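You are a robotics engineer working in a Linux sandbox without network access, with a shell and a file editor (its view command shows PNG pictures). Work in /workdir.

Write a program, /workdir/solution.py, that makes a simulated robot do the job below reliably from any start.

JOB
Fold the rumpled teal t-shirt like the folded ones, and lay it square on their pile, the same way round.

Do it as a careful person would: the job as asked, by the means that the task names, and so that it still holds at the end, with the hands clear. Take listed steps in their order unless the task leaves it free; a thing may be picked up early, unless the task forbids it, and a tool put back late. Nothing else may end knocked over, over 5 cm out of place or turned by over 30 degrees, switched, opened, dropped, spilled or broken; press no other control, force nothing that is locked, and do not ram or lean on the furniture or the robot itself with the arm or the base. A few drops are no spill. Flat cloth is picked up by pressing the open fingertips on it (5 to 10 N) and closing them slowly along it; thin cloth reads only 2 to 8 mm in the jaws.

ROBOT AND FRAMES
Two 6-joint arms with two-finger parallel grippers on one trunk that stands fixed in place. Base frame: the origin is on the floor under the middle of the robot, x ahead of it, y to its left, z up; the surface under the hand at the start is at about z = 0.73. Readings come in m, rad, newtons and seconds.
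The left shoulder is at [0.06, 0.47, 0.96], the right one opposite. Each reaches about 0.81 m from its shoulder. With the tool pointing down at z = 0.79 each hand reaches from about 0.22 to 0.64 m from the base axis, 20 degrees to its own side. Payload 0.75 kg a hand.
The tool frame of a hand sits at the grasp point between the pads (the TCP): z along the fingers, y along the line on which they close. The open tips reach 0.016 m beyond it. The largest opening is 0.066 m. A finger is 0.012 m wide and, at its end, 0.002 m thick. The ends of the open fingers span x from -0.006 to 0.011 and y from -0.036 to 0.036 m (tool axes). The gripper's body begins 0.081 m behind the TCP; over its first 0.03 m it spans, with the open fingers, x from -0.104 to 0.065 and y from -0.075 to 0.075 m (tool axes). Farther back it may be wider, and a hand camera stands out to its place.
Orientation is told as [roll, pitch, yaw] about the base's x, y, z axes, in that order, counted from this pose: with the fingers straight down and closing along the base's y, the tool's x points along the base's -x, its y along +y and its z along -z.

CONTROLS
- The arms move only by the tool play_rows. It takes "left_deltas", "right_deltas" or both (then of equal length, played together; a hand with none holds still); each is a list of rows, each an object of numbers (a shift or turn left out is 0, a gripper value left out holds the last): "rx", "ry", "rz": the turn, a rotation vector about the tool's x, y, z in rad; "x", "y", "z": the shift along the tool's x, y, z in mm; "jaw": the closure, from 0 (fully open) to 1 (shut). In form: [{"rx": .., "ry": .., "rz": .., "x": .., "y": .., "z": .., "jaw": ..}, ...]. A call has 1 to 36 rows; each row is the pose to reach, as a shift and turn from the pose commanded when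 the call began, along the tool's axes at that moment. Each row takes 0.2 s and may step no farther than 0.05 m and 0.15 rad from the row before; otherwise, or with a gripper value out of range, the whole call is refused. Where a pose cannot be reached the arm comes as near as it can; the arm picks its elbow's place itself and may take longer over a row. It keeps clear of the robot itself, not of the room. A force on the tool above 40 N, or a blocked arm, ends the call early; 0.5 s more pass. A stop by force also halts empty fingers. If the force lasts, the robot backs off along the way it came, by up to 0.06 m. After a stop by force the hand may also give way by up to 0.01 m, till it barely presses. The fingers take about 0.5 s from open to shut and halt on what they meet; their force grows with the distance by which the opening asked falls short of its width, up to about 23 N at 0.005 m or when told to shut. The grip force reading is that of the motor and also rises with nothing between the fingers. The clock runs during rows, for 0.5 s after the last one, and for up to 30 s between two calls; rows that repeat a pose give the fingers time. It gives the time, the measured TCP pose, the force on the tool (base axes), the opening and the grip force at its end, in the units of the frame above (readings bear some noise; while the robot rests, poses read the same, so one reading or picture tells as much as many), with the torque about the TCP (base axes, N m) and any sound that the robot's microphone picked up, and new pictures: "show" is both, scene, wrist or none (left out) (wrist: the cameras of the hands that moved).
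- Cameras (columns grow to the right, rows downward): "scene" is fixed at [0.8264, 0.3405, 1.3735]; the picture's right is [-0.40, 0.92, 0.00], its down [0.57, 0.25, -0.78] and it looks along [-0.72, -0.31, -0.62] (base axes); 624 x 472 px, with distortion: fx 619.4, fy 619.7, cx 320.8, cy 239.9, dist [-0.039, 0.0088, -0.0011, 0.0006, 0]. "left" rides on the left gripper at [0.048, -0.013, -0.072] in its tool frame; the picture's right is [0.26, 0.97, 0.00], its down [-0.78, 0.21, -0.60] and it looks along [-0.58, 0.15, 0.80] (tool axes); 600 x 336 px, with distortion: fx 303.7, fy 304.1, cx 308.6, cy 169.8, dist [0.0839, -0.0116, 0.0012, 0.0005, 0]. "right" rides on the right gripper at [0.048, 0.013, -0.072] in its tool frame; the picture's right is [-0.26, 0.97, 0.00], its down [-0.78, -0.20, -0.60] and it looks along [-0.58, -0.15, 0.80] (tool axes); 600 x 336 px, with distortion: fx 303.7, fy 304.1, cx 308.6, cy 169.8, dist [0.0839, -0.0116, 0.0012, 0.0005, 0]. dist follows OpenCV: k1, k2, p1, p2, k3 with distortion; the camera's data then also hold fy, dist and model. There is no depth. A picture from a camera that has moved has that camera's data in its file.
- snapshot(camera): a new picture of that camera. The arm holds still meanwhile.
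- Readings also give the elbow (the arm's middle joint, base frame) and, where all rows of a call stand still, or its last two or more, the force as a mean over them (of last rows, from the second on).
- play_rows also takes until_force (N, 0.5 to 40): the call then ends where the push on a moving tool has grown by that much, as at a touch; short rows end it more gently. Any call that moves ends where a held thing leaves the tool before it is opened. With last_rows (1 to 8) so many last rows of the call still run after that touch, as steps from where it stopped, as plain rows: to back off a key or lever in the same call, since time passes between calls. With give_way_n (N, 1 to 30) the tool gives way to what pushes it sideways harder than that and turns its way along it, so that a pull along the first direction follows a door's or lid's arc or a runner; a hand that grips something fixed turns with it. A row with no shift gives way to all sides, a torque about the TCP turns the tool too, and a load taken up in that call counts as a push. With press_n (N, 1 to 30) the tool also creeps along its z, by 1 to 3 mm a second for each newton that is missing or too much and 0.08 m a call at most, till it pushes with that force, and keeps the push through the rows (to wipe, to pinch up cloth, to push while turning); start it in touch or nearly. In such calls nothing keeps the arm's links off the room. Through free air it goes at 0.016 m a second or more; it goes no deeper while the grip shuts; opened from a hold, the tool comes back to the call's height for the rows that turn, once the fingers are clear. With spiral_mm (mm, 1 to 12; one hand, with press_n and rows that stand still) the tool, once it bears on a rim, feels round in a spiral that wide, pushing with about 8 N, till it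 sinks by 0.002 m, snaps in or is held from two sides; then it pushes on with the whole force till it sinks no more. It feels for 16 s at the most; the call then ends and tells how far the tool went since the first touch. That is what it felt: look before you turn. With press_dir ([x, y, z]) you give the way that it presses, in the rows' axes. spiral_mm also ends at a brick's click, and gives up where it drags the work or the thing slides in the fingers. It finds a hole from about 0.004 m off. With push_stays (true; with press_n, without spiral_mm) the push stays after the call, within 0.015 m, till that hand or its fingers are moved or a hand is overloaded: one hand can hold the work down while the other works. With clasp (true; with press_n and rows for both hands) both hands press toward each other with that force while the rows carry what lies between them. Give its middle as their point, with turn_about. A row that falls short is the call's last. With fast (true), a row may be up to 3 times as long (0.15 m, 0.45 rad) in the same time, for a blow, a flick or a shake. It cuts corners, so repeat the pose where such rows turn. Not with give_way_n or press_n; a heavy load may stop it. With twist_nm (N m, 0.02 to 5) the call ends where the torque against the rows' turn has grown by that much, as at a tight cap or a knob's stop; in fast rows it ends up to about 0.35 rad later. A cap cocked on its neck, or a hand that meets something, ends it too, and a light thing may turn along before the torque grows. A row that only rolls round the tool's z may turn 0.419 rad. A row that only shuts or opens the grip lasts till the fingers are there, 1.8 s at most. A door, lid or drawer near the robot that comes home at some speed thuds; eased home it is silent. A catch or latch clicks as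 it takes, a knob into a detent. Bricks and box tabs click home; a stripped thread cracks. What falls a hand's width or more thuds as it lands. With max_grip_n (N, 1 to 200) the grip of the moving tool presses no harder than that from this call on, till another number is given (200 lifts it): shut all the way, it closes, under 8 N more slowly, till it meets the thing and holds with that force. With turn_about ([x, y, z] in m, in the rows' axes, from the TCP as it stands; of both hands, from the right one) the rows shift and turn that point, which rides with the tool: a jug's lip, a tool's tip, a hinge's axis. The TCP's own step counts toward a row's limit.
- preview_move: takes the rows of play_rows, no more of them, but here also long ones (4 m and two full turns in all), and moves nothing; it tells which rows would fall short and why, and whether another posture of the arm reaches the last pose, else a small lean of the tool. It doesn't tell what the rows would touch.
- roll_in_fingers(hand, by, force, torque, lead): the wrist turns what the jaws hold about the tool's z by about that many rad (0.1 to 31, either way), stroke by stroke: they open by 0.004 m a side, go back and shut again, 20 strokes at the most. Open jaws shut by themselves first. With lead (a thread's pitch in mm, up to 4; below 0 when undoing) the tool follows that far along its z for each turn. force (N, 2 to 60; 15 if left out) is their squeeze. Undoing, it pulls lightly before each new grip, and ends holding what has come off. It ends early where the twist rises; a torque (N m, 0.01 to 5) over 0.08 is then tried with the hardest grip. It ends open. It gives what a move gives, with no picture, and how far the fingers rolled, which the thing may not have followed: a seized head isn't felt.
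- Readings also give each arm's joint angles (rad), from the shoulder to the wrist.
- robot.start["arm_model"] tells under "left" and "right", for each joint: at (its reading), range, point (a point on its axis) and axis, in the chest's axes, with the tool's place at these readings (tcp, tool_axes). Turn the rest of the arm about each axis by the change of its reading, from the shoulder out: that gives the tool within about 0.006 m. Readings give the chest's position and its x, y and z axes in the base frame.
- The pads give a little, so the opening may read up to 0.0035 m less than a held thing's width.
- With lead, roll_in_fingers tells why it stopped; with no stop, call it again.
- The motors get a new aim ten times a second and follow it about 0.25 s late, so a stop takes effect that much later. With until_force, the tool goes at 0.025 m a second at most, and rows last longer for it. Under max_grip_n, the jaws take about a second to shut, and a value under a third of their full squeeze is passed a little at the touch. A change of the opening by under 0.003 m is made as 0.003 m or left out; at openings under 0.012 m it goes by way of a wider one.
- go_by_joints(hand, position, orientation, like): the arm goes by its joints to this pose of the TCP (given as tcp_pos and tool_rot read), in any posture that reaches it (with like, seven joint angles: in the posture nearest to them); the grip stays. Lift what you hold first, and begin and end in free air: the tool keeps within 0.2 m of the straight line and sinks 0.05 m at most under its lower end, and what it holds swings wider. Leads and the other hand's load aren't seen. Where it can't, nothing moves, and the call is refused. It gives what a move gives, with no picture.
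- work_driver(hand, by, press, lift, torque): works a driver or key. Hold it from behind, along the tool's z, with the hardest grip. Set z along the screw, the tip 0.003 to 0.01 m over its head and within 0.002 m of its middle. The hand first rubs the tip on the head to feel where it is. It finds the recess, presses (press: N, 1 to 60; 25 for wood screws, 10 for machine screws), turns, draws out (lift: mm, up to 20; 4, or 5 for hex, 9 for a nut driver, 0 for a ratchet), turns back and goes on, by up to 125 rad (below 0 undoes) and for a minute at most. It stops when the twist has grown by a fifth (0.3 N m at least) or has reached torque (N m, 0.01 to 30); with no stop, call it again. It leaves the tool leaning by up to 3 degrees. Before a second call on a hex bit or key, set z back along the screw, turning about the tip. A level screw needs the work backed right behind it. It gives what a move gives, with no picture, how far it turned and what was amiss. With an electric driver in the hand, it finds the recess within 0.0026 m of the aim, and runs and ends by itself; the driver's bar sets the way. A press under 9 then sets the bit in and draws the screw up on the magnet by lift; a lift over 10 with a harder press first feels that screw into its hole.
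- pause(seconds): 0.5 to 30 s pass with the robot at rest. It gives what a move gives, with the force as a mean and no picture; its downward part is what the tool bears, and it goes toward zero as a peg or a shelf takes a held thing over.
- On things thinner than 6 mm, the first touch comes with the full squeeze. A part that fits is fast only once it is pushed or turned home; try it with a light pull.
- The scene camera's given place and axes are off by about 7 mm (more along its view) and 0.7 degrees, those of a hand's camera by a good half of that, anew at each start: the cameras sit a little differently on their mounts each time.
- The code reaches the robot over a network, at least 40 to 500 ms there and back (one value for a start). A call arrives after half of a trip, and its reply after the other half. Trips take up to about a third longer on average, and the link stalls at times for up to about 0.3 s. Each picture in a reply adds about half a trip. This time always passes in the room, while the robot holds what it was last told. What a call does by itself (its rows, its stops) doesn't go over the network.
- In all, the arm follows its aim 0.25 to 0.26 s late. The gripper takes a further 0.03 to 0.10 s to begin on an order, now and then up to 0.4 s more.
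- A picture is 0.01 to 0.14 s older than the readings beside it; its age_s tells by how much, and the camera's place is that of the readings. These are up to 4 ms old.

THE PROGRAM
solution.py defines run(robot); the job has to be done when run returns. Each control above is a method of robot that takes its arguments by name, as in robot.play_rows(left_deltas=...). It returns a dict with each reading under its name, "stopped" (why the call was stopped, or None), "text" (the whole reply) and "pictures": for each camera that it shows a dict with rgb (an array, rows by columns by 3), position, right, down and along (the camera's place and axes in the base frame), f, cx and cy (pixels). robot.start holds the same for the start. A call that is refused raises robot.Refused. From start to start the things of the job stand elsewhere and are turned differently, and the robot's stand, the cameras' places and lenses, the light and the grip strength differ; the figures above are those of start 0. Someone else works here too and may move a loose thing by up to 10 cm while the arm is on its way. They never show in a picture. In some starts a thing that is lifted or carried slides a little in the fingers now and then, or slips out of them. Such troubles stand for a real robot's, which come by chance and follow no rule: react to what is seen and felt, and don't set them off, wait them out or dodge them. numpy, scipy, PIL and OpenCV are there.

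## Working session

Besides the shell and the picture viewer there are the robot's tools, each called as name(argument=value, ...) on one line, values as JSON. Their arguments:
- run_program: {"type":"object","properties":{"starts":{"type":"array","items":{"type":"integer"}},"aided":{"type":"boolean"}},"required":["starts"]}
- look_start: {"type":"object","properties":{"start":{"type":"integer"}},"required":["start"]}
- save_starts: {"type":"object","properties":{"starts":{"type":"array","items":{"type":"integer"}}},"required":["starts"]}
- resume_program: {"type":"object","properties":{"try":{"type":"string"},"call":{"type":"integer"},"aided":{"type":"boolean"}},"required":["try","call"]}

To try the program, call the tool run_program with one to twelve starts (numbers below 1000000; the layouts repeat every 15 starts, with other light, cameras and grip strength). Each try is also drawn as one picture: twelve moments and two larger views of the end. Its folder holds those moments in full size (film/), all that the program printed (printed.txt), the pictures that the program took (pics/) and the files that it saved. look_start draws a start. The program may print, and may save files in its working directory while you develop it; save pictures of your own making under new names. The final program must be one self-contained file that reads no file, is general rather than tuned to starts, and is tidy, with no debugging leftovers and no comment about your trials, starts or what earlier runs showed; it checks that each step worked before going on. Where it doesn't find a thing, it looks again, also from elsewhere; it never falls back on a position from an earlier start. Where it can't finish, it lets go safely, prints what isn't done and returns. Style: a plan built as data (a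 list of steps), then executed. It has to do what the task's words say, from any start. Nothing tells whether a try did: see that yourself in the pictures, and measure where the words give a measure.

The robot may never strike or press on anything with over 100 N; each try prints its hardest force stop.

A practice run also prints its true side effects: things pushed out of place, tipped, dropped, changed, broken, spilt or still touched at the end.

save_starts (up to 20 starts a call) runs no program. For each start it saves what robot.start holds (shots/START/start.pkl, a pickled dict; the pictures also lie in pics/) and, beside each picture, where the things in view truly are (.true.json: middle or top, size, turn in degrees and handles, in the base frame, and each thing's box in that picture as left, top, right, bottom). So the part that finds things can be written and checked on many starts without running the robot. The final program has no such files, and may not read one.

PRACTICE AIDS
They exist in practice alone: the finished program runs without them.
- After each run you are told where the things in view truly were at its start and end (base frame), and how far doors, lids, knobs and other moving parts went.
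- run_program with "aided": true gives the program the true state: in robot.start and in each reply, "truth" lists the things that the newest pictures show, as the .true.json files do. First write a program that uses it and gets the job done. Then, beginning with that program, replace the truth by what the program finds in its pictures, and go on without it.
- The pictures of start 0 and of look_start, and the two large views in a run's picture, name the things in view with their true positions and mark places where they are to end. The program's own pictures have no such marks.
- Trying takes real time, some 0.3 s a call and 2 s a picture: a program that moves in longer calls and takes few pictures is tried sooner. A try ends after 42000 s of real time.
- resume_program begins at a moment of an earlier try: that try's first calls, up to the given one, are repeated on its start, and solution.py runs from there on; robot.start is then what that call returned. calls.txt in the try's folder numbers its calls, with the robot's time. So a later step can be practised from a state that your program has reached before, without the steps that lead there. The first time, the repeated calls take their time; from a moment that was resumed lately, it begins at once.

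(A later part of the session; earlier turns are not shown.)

```bash
cd /workdir; cat src/p5_job.py
```

```text
# ---------------------------------------------------------------- the job

def mirrored(*points):
    return np.r_[points, np.conj(points)]


STRING = Drape(0.0, [(0.5, 0.53), (0.36, 0.39), (0.04, 0.06), (0.0, 0.025)], mirrored(0.02j, 0.25 + 0.07j, 0.48 + 0.03j))
SHAKE = Drape(0.44, [(0.34, 0.33), (0.29, 0.22), (0.0, 0.025)], mirrored(0.22j, 0.27 + 0.17j))
FLATTEN = Drape(0.29, [(0.16, 0.48), (0.36, 0.47), (0.36, 0.47), (0.33, 0.35), (0.04, 0.05), (0.0, 0.02)],
                mirrored(-0.025 + 0.16j, 0.33 + 0.19j, 0.44 + 0.1j))
# The rows for each leg of FLATTEN: it swings the shirt out beyond the hands' reach before it is drawn flat.
FLING = (2, 2, 1, 9, 2)
HALVE = Drape(None, [(0.24, 0.255), (0.03, 0.05), (0.0, 0.025)], mirrored(-0.025 + 0.11j, 0.135j, 0.1 + 0.145j, 0.2 + 0.11j))
HALF_OUTLINE = mirrored(-0.02, -0.02 + 0.08j, -0.02 + 0.16j, 0.06 + 0.195j, 0.12 + 0.22j, 0.15 + 0.18j, 0.18 + 0.14j, 0.215 + 0.06j, 0.21)
STACK = Drape(None, [(0.28, 0.295), (0.14, 0.15), (0.04, 0.05), (0.0, 0.022)], None, 0.25)
TUCK = Drape(None, STACK.way[1:], None, 0.04)

# How cloth is pinched: the opening, how far below the surface the fingertips are sent, and the least
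# that the jaws read when they hold enough layers.
Grip = namedtuple("Grip", "opening depth thickness")
TIP_GRIP, HEM_GRIP = Grip(0.04, -0.001, 0.001), Grip(0.035, 0.004, 0.001)
SIDE_GRIP, FOLD_GRIP = Grip(0.042, 0.006, 0.0024), Grip(0.054, 0.008, 0.0042)

# The first side's fold, and the second's, come to lie this far beyond the fingertips that held them.
STACK_BULGE, TUCK_BULGE = 0.026, 0.018
# The share of its length, from the hem, at which the shirt is halved, and how far from its ends the half is taken.
HALVING_SHARE, END_INSET, FOLD_SPAN = 0.485, 0.022, 0.162
# How far toward the pile's collar the middle between the hands is set down.
STACK_AHEAD = -0.009
# The rounded edges of a shirt on the pile make it look this much smaller all round.
ROUNDING = 0.006
HEM_INSET, FOLD_STRETCH, LONGEST_SPAN, MOST_EFFORT = 0.001, 0.009, 0.5, 60
# A hand that presses down slides away from its shoulder by this share of the way that it is held back.
SPLAY = 0.6
TAUT_FORCE, SLIDE_FORCE, MOST_SLIDES = 14, 10, 10
# How far the pile may be turned while the shirt is folded onto it.
SLANTS = np.radians(np.arange(-90, 76, 15))


def shifted(poses, shift):
    return {arm: Pose(pose.position + shift, pose.axes) for arm, pose in poses.items()}


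def parted(poses, shift):
    """The left hand shifted this way and the right hand the other."""
    return {arm: Pose(pose.position + at(arm.side * shift, 0.0), pose.axes) for arm, pose in poses.items()}


def crush(clearance):
    """Grows from 0 as the board comes close to cloth that lies so far from the pile's shirts."""
    return excess((BOARD_RIM + 0.02 - clearance) / 0.007) + excess((0.07 - clearance) / 0.035)


def ring(middle, radius):
    return middle + radius * np.exp(0.25j * np.pi * np.arange(8))


class Job:
    """What the robot knows of the table, and the steps and tests that PLAN is made of."""

    def __init__(self, robot):
        self.body = Body(robot)
        self.arms = self.body.arms
        self.samples = {}
        self.table = self.pile = self.home = self.cloth = self.hem = self.front = self.half = self.package = None
        self.on_pile = self.pile_moved = False
        self.widest = SHAKE.span

    # -------------------------------------------------------- looking

    def travel(self, poses, opening, show=None):
        """Bring hands to these poses through free air; a hand that is not needed, or might meet the other, rests first."""
        gaps = [gap({arm: by_joints(arm, arm.goal, pose, share) for arm, pose in poses.items()}) for share in np.linspace(0, 1, 9)]
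        close = min(gaps) < min(0.2, gaps[0], gaps[-1])
        rests = {arm: posture(arm, *OVERVIEWS[-1]) for arm in self.arms if close or arm not in poses}
        rests = {arm: rest for arm, rest in rests.items() if rows_needed(arm.goal, rest) > 0.5}
        stopped = (rests and self.body.move(Way(rests), between=by_joints)
                   or self.body.move(Way(poses, opening), Way(poses), between=by_joints, show=show))
        if stopped:
            raise Setback(stopped)

    def view_from(self, poses):
        self.travel(poses, JAW_SPAN, "wrist")
        views = self.body.views()
        self.samples.update((view.arm, view) for view in views)
        return views

    def views_from(self, postures):
        return [view for numbers in postures for view in self.view_from({arm: posture(arm, *numbers) for arm in self.arms})]

    def close_views(self, points, z, count, earlier=()):
        arm, views = min(self.arms, key=lambda arm: abs(flat(arm.shoulder) - points.mean())), list(earlier)
        for _ in range(count):
            views += self.view_from({arm: vantage(self.samples[arm], points, z, views)})
        return views

    def survey(self):
        """Calibrate the arms and find the table and the pile; a second round looks from other places."""
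        views = []
        for offset in (0, (-0.02, 0.03, -0.01, 0.15, 0.05, -0.05)):
            views += self.views_from(np.add(SURVEY, offset))
            for arm in self.arms:
                mask_fingers(arm, views)
            table = find_table(views) if len(calibrate(self.arms, views)) >= 10 else None
            near = None if table is None else spot_pile(views, table)
            if near is not None:
                for arm in self.arms:
                    arm.walls = far_edges(table)
                self.measure_pile(near)
                self.table = table
                return
        raise Setback("the table or the pile cannot be made out")

    def measure_pile(self, near):
        """Find the pile close to a point: by its orange shirt, or by the teal one once that covers it."""
        views = []
        for radius in (0.14, 0.19, 0.24):
            views = self.close_views(ring(near, radius), TABLE_Z + 0.06, 2 if views else 3, views)
            pile = self.pile_under_shirt(views) if self.on_pile else find_pile(views, near)
            if pile:
                self.pile = pile
                self.home = self.home if self.pile_moved else pile
                return
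        raise Setback("the pile cannot be made out")

    def pile_under_shirt(self, views):
        cloth = Cloth(views, self.cloth.z)
        package = cloth.folded(cloth.z) if cloth.whole else None
        if package is None:
            return None
        slant, offset = package.collar / self.package.collar, self.pile.middle - self.package.middle
        self.cloth, self.package = cloth, package
        return self.pile._replace(middle=package.middle + slant * offset, collar=slant * self.pile.collar)

    def look(self):
        """Find the shirt and work out how it lies."""
        if self.table is None:
            self.survey()
        self.hem = self.front = self.half = self.package = None
        if self.on_pile:
            self.cloth = Cloth(self.close_views(ring(self.pile.middle, 0.16), self.pile.top, 3), self.pile.top + 0.018)
            self.on_pile = self.cloth.area > 0 and (self.cloth.inside(ring(self.pile.middle, 0.06)) > 0).any()
        if not self.on_pile:
            views = self.views_from(OVERVIEWS)
            self.cloth = Cloth(views)
            if not self.cloth.whole:
                views += self.views_from([numbers for numbers in SURVEY if numbers not in OVERVIEWS])
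                self.cloth = Cloth(views)
            if self.cloth.area < 0.008:
                raise Setback("the shirt cannot be found")
            if self.cloth.area < 0.055:
                self.cloth = Cloth(views, TABLE_Z + 0.02)
            elif self.cloth.area < 0.095:
                self.half = Cloth(views, TABLE_Z + 0.01).front(SHIRT_LENGTH / 2 + 0.01)
            if self.is_pile_home():
                self.hem, self.front = self.cloth.hem(), self.cloth.front(SHIRT_LENGTH)
        self.package = self.cloth.folded(self.cloth.z)

    def room(self):
        """How far each cell of ROOM_GRID lies inside the table's edge and clear of the pile."""
        return np.min([self.table, beyond(self.pile, ROOM_GRID.points) - 0.04]
                      + [-0.03 - wall.beyond(ROOM_GRID.points) for wall in self.body.left.walls], 0)

    # -------------------------------------------------------- tests

    @property
    def width(self):
        return self.pile.width + 2 * ROUNDING

    @property
    def length(self):
        return self.pile.length + 2 * ROUNDING

    @property
    def fold_line(self):
        """How far from its middle the shirt's sides are folded."""
        return self.width / 2 - 0.004

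    @property
    def pinch_line(self):
        """How far from the pile's middle a pinch still has both fingers on it."""
        return self.pile.width / 2 - FOLD_GRIP.opening / 2 - 0.005

    def is_pile_home(self):
        return abs(self.pile.middle - self.home.middle) < 0.03 and abs(np.angle(self.pile.collar / self.home.collar)) < 0.3

    def is_at_hand(self):
        return not self.on_pile and self.is_pile_home() and self.pinch_effort(*self.cloth.tips(0.024), LOOSE) < 20

    def shows_hem(self):
        return self.hem is not None

    def lies_face_up(self):
        return self.front is not None

    def is_halved(self):
        half = self.half
        return (half is not None and abs(half.length - self.length) < 0.024 and half.bow < 0.012
                and ((half.cloth.outline - half.neck) / half.way).real.max() < 0.018)

    def is_folded(self):
        package = self.package
        return (package is not None and abs(package.width - self.width) < 0.026 and abs(package.length - self.length) < 0.026
                and beyond(package, self.cloth.outline).max() < 0.017)

    def is_ready_to_stack(self):
        return self.is_halved() and self.next_draw() is None

    def loose_side(self):
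        """The side on which the shirt hangs over the pile's edge while its other side is folded under, else 0."""
        emblem, pile = self.cloth.emblem, self.pile
        if self.on_pile and emblem is not None and abs(emblem - pile.middle - pile.collar * (self.length / 2 - NECK_TO_PRINT)) < 0.06:
            rows = emblem + pile.collar * np.linspace(-0.06, 0.1, 17)
            over = {side: self.cloth.reach(rows, 1j * side * pile.collar) - self.fold_line for side in (1, -1)}
            for side in over:
                if over[side].max() > 0.03 > np.abs(over[-side]).max():
                    return side
        return 0

    def is_stacked(self):
        if not (self.on_pile and self.is_folded()):
            return False
        misses = (corners_of(self.package) - corners_of(self.pile._replace(width=self.width, length=self.length))) / self.pile.collar
        return max(np.abs(misses.real).max(), np.abs(misses.imag).max()) < 0.023

    def is_done(self):
        return self.is_stacked() and self.is_pile_home()

    # -------------------------------------------------------- handling cloth

    def pinch(self, poses, grip):
        """Press the open fingertips on the cloth and close them along it; a hand that gets too little goes deeper."""
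        body = self.body
        poses = {arm: Pose(pose.position + 0.008 * abs(pose.axes[2, 0]) * UP, pose.axes) for arm, pose in poses.items()}
        self.travel(shifted(poses, 0.14 * UP), grip.opening)
        if body.move(Way(shifted(poses, 0.035 * UP), rows=4), show="wrist") or not all([arm.settle() for arm in poses]):
            raise Setback("the hands cannot get at the shirt")
        if not self.on_pile and self.cloth.has_moved(body.views()):
            raise Setback("the shirt has been moved")
        lacking = poses
        for depth in grip.depth + np.array([0.0, 0.004, 0.008]):
            down = {arm: Pose(pose.position + at(SPLAY * (depth + 0.003) * unit(flat(arm.shoulder - pose.position)), -depth), pose.axes)
                    for arm, pose in lacking.items()}
            if body.move(Way(shifted(lacking, 0.008 * UP), grip.opening), Way(down, rows=2), Way(down), Way(down, 0.0)):
                body.move(Way({arm: arm.goal for arm in lacking}, 0.0))
            lacking = {arm: pose for arm, pose in lacking.items() if not grip.thickness <= arm.width < 0.6 * grip.opening}
            if not lacking:
                return
        if not all(0.001 <= arm.width < 0.6 * grip.opening for arm in lacking):
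            raise Setback("a pinch came up empty")

    def let_go(self, arms, away=0j):
        """Open the hands where they are, then take them up."""
        poses = {arm: arm.goal for arm in arms}
        if self.body.move(Way(poses, 0.03), Way(shifted(poses, at(away, 0.025)), rows=2), Way(shifted(poses, at(away, 0.14)))):
            self.body.move(Way({arm: Pose(arm.goal.position + 0.1 * UP, arm.goal.axes) for arm in arms}, 0.03))

    def withdraw(self):
        """Open and raise whichever hand is down at the table."""
        low = [arm for arm in self.arms if arm.pose().position[2] < TABLE_Z + 0.13]
        if low:
            self.let_go(low)

    def pull_taut(self, poses, line, most):
        """Part the hands until the cloth between them pulls; returns how far each went."""
        self.body.move(Way(parted(poses, 0.015 * line), rows=2))
        self.body.move(Way(parted(poses, most * line)), until_force=TAUT_FORCE)
        return np.mean([arm.side * (flat(arm.goal.position - pose.position) / line).real for arm, pose in poses.items()]) * line

    def put_back(self, poses):
        """Go back along a lift that was cut short, and let go where it began."""
        reached = np.argmin([sum(rows_needed(arm.goal, pose) for arm, pose in stop.items()) for stop in poses])
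        self.body.move(*map(Way, poses[1:reached][::-1]), Way(shifted(poses[0], 0.02 * UP)))
        self.let_go(poses[0])

    def perform(self, move, grip, spread=0.0, fling=None):
        """Pinch, lift, lay down and let go. While it hangs, the cloth may be spread by up to so much."""
        if move.effort > MOST_EFFORT:
            raise OutOfReach("the hands cannot do that from here")
        self.pinch(move.poses[0], grip)
        poses, last = move.poses, move.holds[-1]
        stopped = self.body.move(*map(Way, poses[1:move.hang + 1]))
        if stopped:
            self.put_back(poses[:move.hang + 1])
            raise Setback(stopped)
        if spread > 0.03:
            gained = self.pull_taut(poses[move.hang], last.line, spread / 2)
            poses = [parted(stop, gained) for stop in poses]
        if fling:
            stopped = self.body.move(*(Way(stop, rows=rows) for stop, rows in zip(poses[move.hang + 1:], fling)), fast=True)
        else:
            stopped = self.body.move(*map(Way, poses[move.hang + 1:]))
        if stopped:
            self.body.move(Way(poses[-1]))
        self.let_go(poses[0], 0.015 * unit(last.middle - move.holds[-2].middle))

    def pinch_effort(self, first, second, leans=ROUGH):
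        return np.min([effort(self.arms, [hold], leans) for hold in pinches(first, second)], 0)
< truncated lines 301-306 >
... zip(holds, efforts) if own < min(efforts) + 4]

    # -------------------------------------------------------- steps with the shirt

    def fetch(self):
        """Drag the shirt by one end to where both hands can take it."""
        if not (self.on_pile or self.is_pile_home()):
            return self.return_pile()
        places = ROOM_GRID.points[::6, ::6][self.room()[::6, ::6] > 0.05]
        tips, floor = ([self.pile.middle] * 2, self.pile.top) if self.on_pile else (self.cloth.tips(0.024), TABLE_Z)
        moves = []
        for tip, other in (tips, tips[::-1]):
            apart = np.abs(other - places)
            costs = (self.pinch_effort(places, places + unit(other - places) * np.clip(apart, 0.3, SHAKE.span))
                     + excess((0.38 - apart) / 0.03) + 5 * np.abs(places - tip))
            for arm in self.arms:
                best = np.argmin(costs + excess((np.abs(places - flat(arm.shoulder)) - 0.64) / 0.02))
                holds = [Hold(tip + share * (places[best] - tip), z, unit(places[best] - tip))
                         for share, z in ((0, floor), (0.1, floor + 0.08), (0.5, floor + 0.12), (1, TABLE_Z + 0.025))]
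                move = plan_move([arm], holds[:2], holds[2:], LOOSE)
                moves.append(move._replace(drawback=costs[best]))
        self.perform(cheapest(moves), TIP_GRIP)

    def string_out(self):
        """Hang the shirt by one end and lay it out in a line, then by the end that hung lowest."""
        def afterwards(place):
            return self.pinch_effort(place(0.02), place(0.46))

        held = self.cloth.middle
        for again in (False, True):
            if again:
                self.look()
            tip = max(self.cloth.tips(0.018), key=lambda tip: abs(tip - held))
            arm = min(self.arms, key=lambda arm: abs(tip - flat(arm.shoulder)))
            move = cheapest(plan_drape([arm], self.room(), Hold(tip, TABLE_Z, 1j), STRING, trail, afterwards, LOOSE) for trail in (1, -1))
            self.perform(move, TIP_GRIP)
            held = move.holds[-1].middle
        self.widest = LONGEST_SPAN

    def shake_out(self):
        """Lift the shirt by its two furthest tips, pull it taut and lay it down again."""
        def afterwards(place):
            return self.pinch_effort(place(0.25 + 0.145j), place(0.25 - 0.145j))

        tips = self.cloth.tips(0.024)
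        drape = SHAKE._replace(span=max(abs(tips[0] - tips[1]), 0.28))
        move = cheapest(plan_drape(self.arms, self.room(), pinch, drape, 1, afterwards, LOOSE) for pinch in self.takes(*tips, LOOSE))
        self.perform(move, TIP_GRIP, self.widest - drape.span)

    def lay_flat(self):
        """Lift the shirt by the corners of its hem and lay it down with the print on top."""
        def afterwards(place):
            return self.pinch_effort(place(0.2 + 0.145j), place(0.2 - 0.145j))

        way, emblem = unit(self.hem[-1] - self.hem[0]), self.cloth.emblem
        first, last = self.hem[0] + way * (0.014 + 1j * HEM_INSET), self.hem[-1] + way * (-0.014 + 1j * HEM_INSET)
        face_up = emblem is not None and ((emblem - first) / way).imag > 0.18 and self.cloth.reach(emblem, 1j * way) > 0.08
        move = cheapest(plan_drape(self.arms, self.room(), pinch, FLATTEN, np.sign((pinch.line / way).real) * (-1 if face_up else 1),
                                   afterwards) for pinch in self.takes(first, last))
        self.perform(move, HEM_GRIP, fling=FLING)

    def halve(self):
        """Lift the shirt across its middle and lay it down on its lower half, clear of the pile's way."""
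        def afterwards(place):
            return self.onward(place, *self.stations).min(-1)

        front = self.front
        sides = (front.place(HALVING_SHARE * front.length + 1j * side * (front.half_width(side) - 0.014)) for side in (1, -1))
        self.perform(cheapest(plan_drape(self.arms, self.room(), pinch, HALVE._replace(span=pinch.span + FOLD_STRETCH),
                                         np.sign((1j * front.way / pinch.line).real), afterwards)
                              for pinch in self.takes(*sides)), SIDE_GRIP)

    def stack_holds(self, pile, side, hand, span):
        """The holds with which a halved shirt, taken by the fold line of one side, is laid on a pile.

        `hand` is 1 if the left hand has the collar's end, else -1. The shirt is laid so far to that side
        that the other fold line comes to lie where it can be pinched.
        """
        middle = pile.middle + pile.collar * (STACK_AHEAD + 1j * side * (2 * self.fold_line - self.pinch_line - STACK_BULGE))
        return drape_holds(STACK._replace(span=span + FOLD_STRETCH), middle, hand * pile.collar, side * hand, pile.top)

    def tuck_holds(self, pile, side, hand, span, ahead=STACK_AHEAD):
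        """The holds with which the side that hangs over a pile's edge is folded under."""
        middle = pile.middle + pile.collar * (ahead + 1j * side * (self.width / 2 - TUCK_BULGE))
        return drape_holds(TUCK._replace(span=span + FOLD_STRETCH), middle, hand * pile.collar, side * hand, pile.top)

    def key_holds(self, pile):
        """The first and last holds of both folds onto a pile, for each first side and hand that may be used."""
        return {(side, hand): self.tuck_holds(pile, -side, hand, FOLD_SPAN)[::-2] + self.stack_holds(pile, side, hand, FOLD_SPAN)[::3]
                for side in (1, -1) for hand in (1, -1)}

    def stack_efforts(self, pile):
        return {key: effort(self.arms, holds, ALOFT, pile) for key, holds in self.key_holds(pile).items()}

    def onward(self, place, goals, costs):
        """How hard it is to draw the pile to each goal and fold a halved shirt onto it there.

        `place` gives the points of one or more such shirts on the table, `costs` are the goals' stack_efforts.
        """
        way, efforts = place(1) - place(0), []
        for (side, hand), cost in costs.items():
            pinch = Hold(place(0.1 + 1j * side * self.fold_line), TABLE_Z, hand * way, FOLD_SPAN)
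            efforts.append(np.add.outer(effort(self.arms, [pinch], WRY), cost)
                           + 0.5 * swing_between(np.asarray(pinch.line)[..., None], hand * goals.collar) ** 2)
        outline = np.array([place(point) for point in HALF_OUTLINE])[..., None]
        clearance = reduce(np.minimum, (beyond(pile, point) for pile in self.lane(goals) for point in outline))
        return np.min(efforts, 0) + crush(clearance) + 12 * slide_length(self.pile, goals, self.rim_side)

    def stack(self):
        """Lift the halved shirt by one side's fold line and draw it onto the pile, so that this side folds under."""
        half, moves = self.half, []
        for side in (1, -1):
            for hand, pinch in zip((-1, 1), pinches(*half.cloth.ends(half.way, side * self.fold_line, END_INSET))):
                holds = self.stack_holds(self.pile, side, hand, pinch.span)
                move = plan_move(self.arms, lifting(pinch, holds[0], STACK.clear), holds, pile=self.pile)
                afterwards = effort(self.arms, self.tuck_holds(self.pile, -side, hand, pinch.span)[::-1], ALOFT, self.pile)
                moves.append(move._replace(drawback=afterwards + crossing(pinch)))
        self.perform(cheapest(moves), FOLD_GRIP)
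        self.on_pile = True

    def tuck(self):
        """Lift the side that hangs over the pile's edge by its fold line and lay it down folded under."""
        pile, side, moves = self.pile, self.loose_side(), []
        offset = min(self.fold_line, self.pinch_line - side * ((self.cloth.emblem - pile.middle) / pile.collar).imag)
        for hand, pinch in zip((-1, 1), pinches(*self.cloth.ends(pile.collar, side * offset, END_INSET), pile.top)):
            holds = self.tuck_holds(pile, side, hand, pinch.span, ((pinch.middle - pile.middle) / pile.collar).real)
            moves.append(plan_move(self.arms, lifting(pinch, holds[0], TUCK.clear), holds, pile=pile))
        self.perform(cheapest(moves), FOLD_GRIP)

    # -------------------------------------------------------- steps with the pile

    @cached_property
    def rim_side(self):
        """The side of the pile that faces the middle of the table."""
        return np.sign(((ROOM_GRID.points[self.table > 0].mean() - self.home.middle) / self.home.collar).imag)

    @cached_property
    def stations(self):
        """Places at which both hands can fold a shirt onto the pile, and their stack_efforts: for each way
        that the pile may be turned, those nearest to its home."""
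        home, cells = self.home, ROOM_GRID.points[::5, ::5][self.table[::5, ::5] > self.home.length / 2 + 0.01]
        goals = home._replace(middle=cells + np.zeros((len(SLANTS), 1)), collar=home.collar * np.exp(1j * SLANTS)[:, None] + 0 * cells)
        far = np.min([stretch(self.arms, holds) for holds in self.key_holds(goals).values()], 0)
        rows = np.arange(len(SLANTS))[:, None]
        goals = some(goals, (np.argsort(excess(far - 4) + np.abs(cells - home.middle))[:, :60] + rows * len(cells)).ravel())
        costs = self.stack_efforts(goals._replace(middle=goals.middle + 0.01 * unit(home.middle - goals.middle)))
        merits = np.min(list(costs.values()), 0) + 150 * np.abs(goals.middle - home.middle)
        best = (np.argsort(merits.reshape(-1, 60))[:, :20] + rows * 60).ravel()
        return some(goals, best), {key: cost[best] for key, cost in costs.items()}

    def lane(self, goal):
        """The places that the pile passes on its way to a goal."""
        return [goal._replace(middle=goal.middle + share * (self.pile.middle - goal.middle),
                              collar=goal.collar * (self.pile.collar / goal.collar) ** share) for share in (0, 0.2, 0.4, 0.7)]

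    def next_slide(self, goal, cloth=()):
        """The slide that takes the pile on toward a goal, keeping it on the table and off these points of cloth."""
        def hindrance(piles, points):
            clearance = reduce(np.minimum, (beyond(piles, point) for point in cloth), np.inf)
            return (excess((brink - ROOM_GRID.sample(self.table, piles.middle)) / 0.01) + crush(clearance)
                    + excess((0.02 - ROOM_GRID.sample(self.table, points)) / 0.02).sum(0))

        brink = min(0.11, ROOM_GRID.sample(self.table, self.home.middle))
        return first_slide(self.arms, self.pile, goal, self.rim_side, hindrance)

    def next_draw(self):
        """The slide toward the best station for the halved shirt; None if the pile lies about as well already."""
        goals, costs = self.stations
        efforts = self.onward(self.half.place, goals, costs)
        if self.onward(self.half.place, self.pile, self.stack_efforts(self.pile)).min() < efforts.min() + 2:
            return None
        return self.next_slide(some(goals, efforts.argmin()), self.cloth.outline[::8])

    def next_return(self):
        """The slide toward the pile's home; it stops a little short, so that the board stays on the table."""
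        return self.next_slide(self.home._replace(middle=self.home.middle + 0.01j * self.rim_side * self.home.collar))

    def slide(self, points, end):
        """Drag the board by a fingertip that presses on its rim and leans away from the shirts."""
        body, inwards = self.body, -1j * self.rim_side * np.array([self.pile.collar, end.collar])
        above, first, last, away = cheapest(poking(arm, points, inwards) for arm in self.arms).poses
        arm, aside = next(iter(first)), at(-0.015 * inwards[0], 0.0)
        self.travel(above, 0.0)
        if (body.move(Way(shifted(first, aside + 0.012 * UP), rows=10), Way(shifted(first, 0.5 * aside + 0.008 * UP)))
                or not arm.settle() or body.move(Way(shifted(first, 0.005 * UP)), Way(first))):
            raise Setback("the hand cannot get at the board")
        self.pile_moved = True
        body.move(Way(first, rows=4), Way(last, rows=int(abs(points[1] - points[0]) / 0.014) + 1),
                  press_n=SLIDE_FORCE, press_dir=(-arm.command.axes[2]).tolist())
        rest = {arm: arm.pose()}
        away = shifted(rest, away[arm].position - last[arm].position)
        body.move(Way(shifted(away, -0.09 * UP)), Way(shifted(away, 0.03 * UP)), Way(away, rows=2))
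        arm.stay()
        self.measure_pile(end.middle)

    def move_pile(self, next_slide):
        self.measure_pile(self.pile.middle)
        for slide in islice(iter(next_slide, None), MOST_SLIDES):
            self.slide(*slide)

    def draw_pile(self):
        self.move_pile(self.next_draw)

    def return_pile(self):
        self.move_pile(self.next_return)


# ---------------------------------------------------------------- the plan

# A step is skipped when its result, or that of a later one, shows. It is given up for an earlier one after so many tries.
Step = namedtuple("Step", "name act done tries")

PLAN = [
    Step("bring the shirt within reach of both hands", Job.fetch, Job.is_at_hand, np.inf),
    Step("string it out if shaking did not help", Job.string_out, Job.is_at_hand, 3),
    Step("shake it out until its hem shows", Job.shake_out, Job.shows_hem, 1),
    Step("lay it flat and face up", Job.lay_flat, Job.lies_face_up, 3),
    Step("fold it in half", Job.halve, Job.is_halved, 2),
    Step("draw the pile within reach of both hands", Job.draw_pile, Job.is_ready_to_stack, 4),
    Step("lay it on the pile with one side folded under", Job.stack, Job.loose_side, 3),
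    Step("fold the other side under", Job.tuck, Job.is_stacked, 3),
    Step("slide the pile back to its place", Job.return_pile, Job.is_done, np.inf),
]
MOST_STEPS = 36


def execute(job, plan):
    """Look, then take the step after the furthest one whose result shows; returns the steps that are left."""
    left, tries = plan, np.zeros(len(plan))
    for _ in range(MOST_STEPS):
        number = 0
        try:
            job.look()
            ready = [0] + [k + 1 for k, step in enumerate(plan) if step.done(job)]
            left = plan[ready[-1]:]
            if not left:
                break
            number = max((k for k in ready if tries[k] < plan[k].tries), default=0)
            print(plan[number].name)
            plan[number].act(job)
            tries[number] += 1
            tries[number + 1:] = 0
        except (Setback, job.body.robot.Refused) as setback:
            print(f"  setback: {setback}")
            tries[number] += np.inf if isinstance(setback, OutOfReach) else 0.5
            job.withdraw()
    return left


def run(robot):
    job = Job(robot)
    left = execute(job, PLAN)
    try:
        if left and job.pile_moved and not job.is_pile_home():
            job.return_pile()
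        job.travel({arm: posture(arm, *OVERVIEWS[-1]) for arm in job.arms}, JAW_SPAN)
    except (Setback, robot.Refused) as setback:
        print(f"  setback: {setback}")
        job.withdraw()
    print("Not done: " + "; ".join(step.name for step in left) if left else "Done: the shirt lies folded on the pile.")
```

```bash
cd /workdir; cat src/p1_arm.py
```

```text
"""Fold the teal t-shirt like the ones on the pile and lay it square on top of them.

The arms are first calibrated against the grain of the table. The shirt is shaken out, laid flat by
its hem and halved; its sides are folded under as it is laid on the pile. That takes both hands, so
the pile is drawn within their reach on its board and slid back afterwards. After every step the
robot looks at the shirt and goes on from the furthest step of PLAN whose result it sees.

Points on the table are complex numbers x + iy in the base frame; a direction is one of length 1.
"""
from collections import namedtuple
from functools import cached_property, partial, reduce
from itertools import islice

import cv2
import numpy as np
from scipy.spatial.transform import Rotation

TABLE_Z = 0.73
UP = np.array([0.0, 0.0, 1.0])


class Setback(Exception):
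    """A step did not work out."""


class OutOfReach(Setback):
    """A step cannot be done where the shirt lies now."""


# ---------------------------------------------------------------- geometry

def at(point, z):
    point = np.asarray(point)
    return np.stack(np.broadcast_arrays(point.real, point.imag, z), -1).astype(float)


def flat(position):
    return position[..., 0] + 1j * position[..., 1]


def unit(vector):
    return vector / np.abs(vector)


def turn(vector):
    return Rotation.from_rotvec(vector).as_matrix()


def turn_between(first, second):
    """The rotation vector, in the axes of `first`, that leads to `second`."""
    return Rotation.from_matrix(first.T @ second).as_rotvec()


def excess(value):
    return np.maximum(value, 0.0) ** 2


FINGERS_DOWN = np.diag([-1.0, 1.0, -1.0])


def tool_axes(yaw, pitch=0.0, roll=0.0):
    """The hand's camera faces `yaw`; the fingers lean ahead by `pitch` and to the left by `roll`."""
    angles = np.stack(np.broadcast_arrays(yaw, -np.asarray(pitch), roll), -1)
    matrices = Rotation.from_euler("ZYX", angles.reshape(-1, 3)).as_matrix()
    return matrices.reshape(angles.shape[:-1] + (3, 3)) @ FINGERS_DOWN


# ---------------------------------------------------------------- arms

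ELBOW = np.array([0.0596, 0.0, 0.3])
UPPER_ARM, ELBOW_OFFSET = np.linalg.norm(ELBOW), np.arctan2(ELBOW[0], ELBOW[2])
FOREARM, HAND, FINGERTIP, JAW_SPAN = 0.3, 0.2, 0.016, 0.066
WRIST_REACH, FULL_STRETCH = 0.58, 0.598
STAND_FRONT, STAND_TOP = 0.175, 0.85
GRIPPER_BODY = np.array([(x, side * y, z) for side in (1, -1) for x, y, z in (
    (0.068, 0.03, -0.081), (0.03, 0.075, -0.081), (-0.03, 0.075, -0.081), (-0.104, 0.03, -0.081),
    (-0.118, 0.02, -0.12), (0.07, 0.02, -0.12), (0.0, 0.055, -0.04), (0.0, 0.04, -HAND))])
# Expected size of an arm's errors: joint offsets, shift and tilt of its base, shift and turn of its camera.
ERROR_SIZES = np.array([0.01, 0.01, 0.012, 0.04, 0.04, 0.07] + [0.004, 0.004, 0.012, 0.004, 0.004]
                       + [0.004] * 3 + [0.007] * 3)
ARM_ERRORS = 11

Pose = namedtuple("Pose", "position axes")


class Wall(namedtuple("Wall", "point outward")):
    """An edge of the table beyond which other furniture may stand."""

    def beyond(self, points):
        return ((points - self.point) / self.outward).real


def gripper_body(position, axes):
    return position[..., None, :] + GRIPPER_BODY @ np.swapaxes(axes, -1, -2)


class Arm:
    """Kinematics of one arm, and the difference between where it reads and where it truly is."""

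    def __init__(self, name, side):
        self.name, self.side = name, side
        self.shoulder = np.array([0.06, 0.47 * side, 0.96])
        self.errors = np.zeros(len(ERROR_SIZES))
        self.opening, self.walls = JAW_SPAN, []
        self.read = self.angles = self.width = self.command = self.goal = self.trim = self.fingers = None

    def take_reading(self, reply):
        axes = Rotation.from_euler("xyz", reply[f"{self.name}_tool_rot"]).as_matrix() @ FINGERS_DOWN
        self.read = Pose(np.array(reply[f"{self.name}_tcp_pos"]), axes)
        self.angles = np.delete(reply[f"{self.name}_joint angles"], 2)
        self.angles[[0, 3, 5]] *= -self.side
        self.width = reply[f"{self.name}_gripper_width"]

    def stay(self):
        """Take the place where the hand has come to rest as the one commanded."""
        self.command, self.goal, self.trim = self.read, self.pose(), np.zeros(3)

    def settle(self):
        """From now on make up for how far the hand rests from its goal; False if that is too far."""
        miss = self.goal.position - self.pose().position
        close = np.linalg.norm(miss) < 0.035
        self.trim = self.trim + close * miss
        return close

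    def links(self, angles):
        """A point on each joint's axis, that axis, and the pose of the tool."""
        position, axes, points, hinges = self.shoulder, np.eye(3), [], []
        for angle, hinge, link in zip(angles, np.eye(3)[[2, 1, 1, 2, 1, 2]],
                                      (0 * UP, ELBOW, FOREARM * UP, 0 * UP, 0 * UP, HAND * UP)):
            points.append(position)
            hinges.append(axes @ hinge)
            axes = axes @ turn(angle * hinge)
            position = position + axes @ link
        return np.array(points), np.array(hinges), Pose(position, axes)

    def solve(self, position, axes):
        """Joint angles for any number of poses, and the distance of the wrist from the shoulder."""
        wrist = position - HAND * axes[..., 2] - self.shoulder
        distance = np.linalg.norm(wrist, axis=-1)
        swing = np.angle(flat(wrist))
        bend = np.arccos(np.clip((distance ** 2 - UPPER_ARM ** 2 - FOREARM ** 2) / (2 * UPPER_ARM * FOREARM), -1, 1))
        lean = np.arctan2(np.abs(flat(wrist)), wrist[..., 2]) - np.angle(UPPER_ARM + FOREARM * np.exp(1j * bend))
        out = np.exp(1j * swing)
        forearm = np.stack([at(out * np.cos(lean + bend), -np.sin(lean + bend)), at(1j * out, 0.0),
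                            at(out * np.sin(lean + bend), np.cos(lean + bend))], -2)
        hand = forearm @ axes
        return np.stack([swing, lean - ELBOW_OFFSET, bend + ELBOW_OFFSET,
                         np.arctan2(hand[..., 1, 2], hand[..., 0, 2]), np.arccos(np.clip(hand[..., 2, 2], -1, 1)),
                         np.arctan2(hand[..., 2, 1], -hand[..., 2, 0])], -1), distance

    def strain(self, position, axes, floor=TABLE_Z, pile=None):
        """Grows from 0 as a pose nears the arm's limits or the gripper nears the floor, the pile, the stand or a wall."""
        angles, distance = self.solve(position, axes)
        body = gripper_body(position, axes)
        if pile:
            floor = np.where(beyond(pile, flat(body).T).T < 0.02, pile.top - 0.005, floor)
        off_stand = np.minimum(np.maximum(body[..., 0] - STAND_FRONT, body[..., 2] - STAND_TOP).min(-1),
                               np.maximum(position[..., 0] - STAND_FRONT - 0.01, position[..., 2] - STAND_TOP))
        berth = np.interp(body[..., 2], (0.97, 1.0, 1.15, 1.25), (0.065, 0.0, 0.0, -0.3))
        walls = sum(excess((berth + wall.beyond(flat(body))).max(-1) / 0.012) for wall in self.walls)
        return (walls + excess((distance - WRIST_REACH) / 0.015) + excess((np.abs(angles[..., 0]) - 1.6) / 0.2)
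                + excess((angles[..., 1] - 1.12) / 0.07)
                + excess((angles[..., 2] - 2.9) / 0.12) + excess((np.abs(angles[..., 3]) - 2.0) / 0.4)
                + excess((angles[..., 4] - 2.0) / 0.12) + excess((0.45 - angles[..., 4]) / 0.2)
                + excess((np.abs(angles[..., 5]) - 2.8) / 0.15)
                + excess((floor + 0.03 - body[..., 2]).max(-1) / 0.012) + excess((0.037 - off_stand) / 0.01))

    def error_slope(self, angles, point):
        """How each of the errors shifts and turns something that rides on the hand at this point."""
        points, hinges, tool = self.links(angles)
        eye, zero = np.eye(3), np.zeros((3, 3))
        tilt = np.cross(eye[:2], point - at(0.4, TABLE_Z)).T
        return np.block([[np.cross(hinges, point - points).T, eye, tilt, tool.axes, zero],
                         [hinges.T, zero, eye[:, :2], zero, tool.axes]])

    def corrected(self, pose, angles, sign):
        twist = sign * self.error_slope(angles, pose.position)[:, :ARM_ERRORS] @ self.errors[:ARM_ERRORS]
        return Pose(pose.position + twist[:3], turn(twist[3:]) @ pose.axes)

    def pose(self):
        """Where the tool truly is."""
        return self.corrected(self.read, self.angles, 1)

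    def aim(self, pose):
        """The pose to command so that the tool truly comes to this one, as far as the arm is long enough."""
        position, axes = self.corrected(pose, self.solve(*pose)[0], -1)
        wrist = position + self.trim - HAND * axes[:, 2] - self.shoulder
        return Pose(position + self.trim - wrist * max(1 - FULL_STRETCH / np.linalg.norm(wrist), 0.0), axes)


# ---------------------------------------------------------------- motion

ROW_SHIFT, ROW_TURN, ROWS_PER_CALL, FAST_PACE = 0.045, 0.135, 36, 3

# Where the hands go next ({arm: Pose}), how wide they open on the way, and in how many rows at least.
Way = namedtuple("Way", "poses opening rows", defaults=(None, 1))


def rows_needed(first, second):
    return max(np.linalg.norm(second.position - first.position) / ROW_SHIFT,
               np.linalg.norm(turn_between(first.axes, second.axes)) / ROW_TURN)


def straight(arm, start, end, share):
    return Pose(start.position + share * (end.position - start.position),
                start.axes @ turn(share * turn_between(start.axes, end.axes)))


def by_joints(arm, start, end, share):
    """Between two poses in free air; the hand does not dip on the way."""
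    first, last = arm.solve(*start)[0], arm.solve(*end)[0]
    position, axes = arm.links(first + share * (last - first))[2]
    lowest = min(start.position[2] + share * (end.position[2] - start.position[2]), 1.0)
    return Pose(position + max(lowest - position[2], 0.0) * UP, axes)


class Body:
    """Moves both arms through true poses and keeps their readings."""

    def __init__(self, robot):
        self.robot = robot
        self.arms = self.left, self.right = Arm("left", 1), Arm("right", -1)
        self.reply = robot.start
        for arm in self.arms:
            arm.take_reading(robot.start)
            arm.stay()

    def move(self, *ways, between=straight, show=None, **options):
        """Go through the ways; returns why the robot stopped early, or None."""
        arms = [arm for arm in self.arms if any(arm in way.poses for way in ways)]
        paths = {arm: [(arm.goal, arm.opening)] for arm in arms}
        pace = FAST_PACE if options.get("fast") else 1
        for way in ways:
            ends = {arm: (paths[arm][-1][0], way.poses.get(arm) or paths[arm][-1][0]) for arm in arms}
            samples = [[between(arm, *ends[arm], k / 8) for k in range(9)] for arm in arms]
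            count = max(way.rows, int(np.ceil(8 / pace * max(rows_needed(*pair) for poses in samples
                                                             for pair in zip(poses, poses[1:])))))
            for arm in arms:
                before = paths[arm][-1][1]
                after = way.opening if way.opening is not None and arm in way.poses else before
                paths[arm] += [(between(arm, *ends[arm], k / count), before + (after - before) * k / count)
                               for k in range(1, count + 1)]
        return self.play({arm: path[1:] for arm, path in paths.items()}, pace, show, **options)

    def play(self, paths, pace, show, **options):
        length = len(next(iter(paths.values())))
        for first in range(0, length, ROWS_PER_CALL):
            call = dict(options)
            if show and first + ROWS_PER_CALL >= length:
                call["show"] = show
            for arm, path in paths.items():
                call[f"{arm.name}_deltas"] = self.rows(arm, path[first:first + ROWS_PER_CALL], pace)
            self.reply = self.robot.play_rows(**call)
            for arm in self.arms:
                arm.take_reading(self.reply)
            short = [arm for arm in paths if any(key.startswith(f"{arm.name} hand out") for key in self.reply)]
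            behind = max(np.linalg.norm(arm.read.position - arm.command.position) for arm in paths) > 0.04
            stopped = self.reply["stopped"] or ("a hand fell short" if short and behind else None)
            for arm in paths if stopped else short:
                arm.stay()
            if stopped:
                return stopped
        return None

    @staticmethod
    def rows(arm, path, pace):
        origin, rows = arm.command, []
        for arm.goal, arm.opening in path:
            aim = arm.aim(arm.goal)
            arm.command = straight(arm, arm.command, aim, 1 / max(rows_needed(arm.command, aim) / (1.08 * pace), 1))
            numbers = [*1000 * origin.axes.T @ (arm.command.position - origin.position),
                       *turn_between(origin.axes, arm.command.axes), np.clip(1 - arm.opening / JAW_SPAN, 0, 1)]
            rows.append(dict(zip(("x", "y", "z", "rx", "ry", "rz", "jaw"), map(float, numbers))))
        return rows

    def views(self):
        """The hand cameras' pictures of the last reply."""
        pictures = self.reply.get("pictures") or {}
        return [View(arm, pictures[arm.name]) for arm in self.arms if arm.name in pictures]
```

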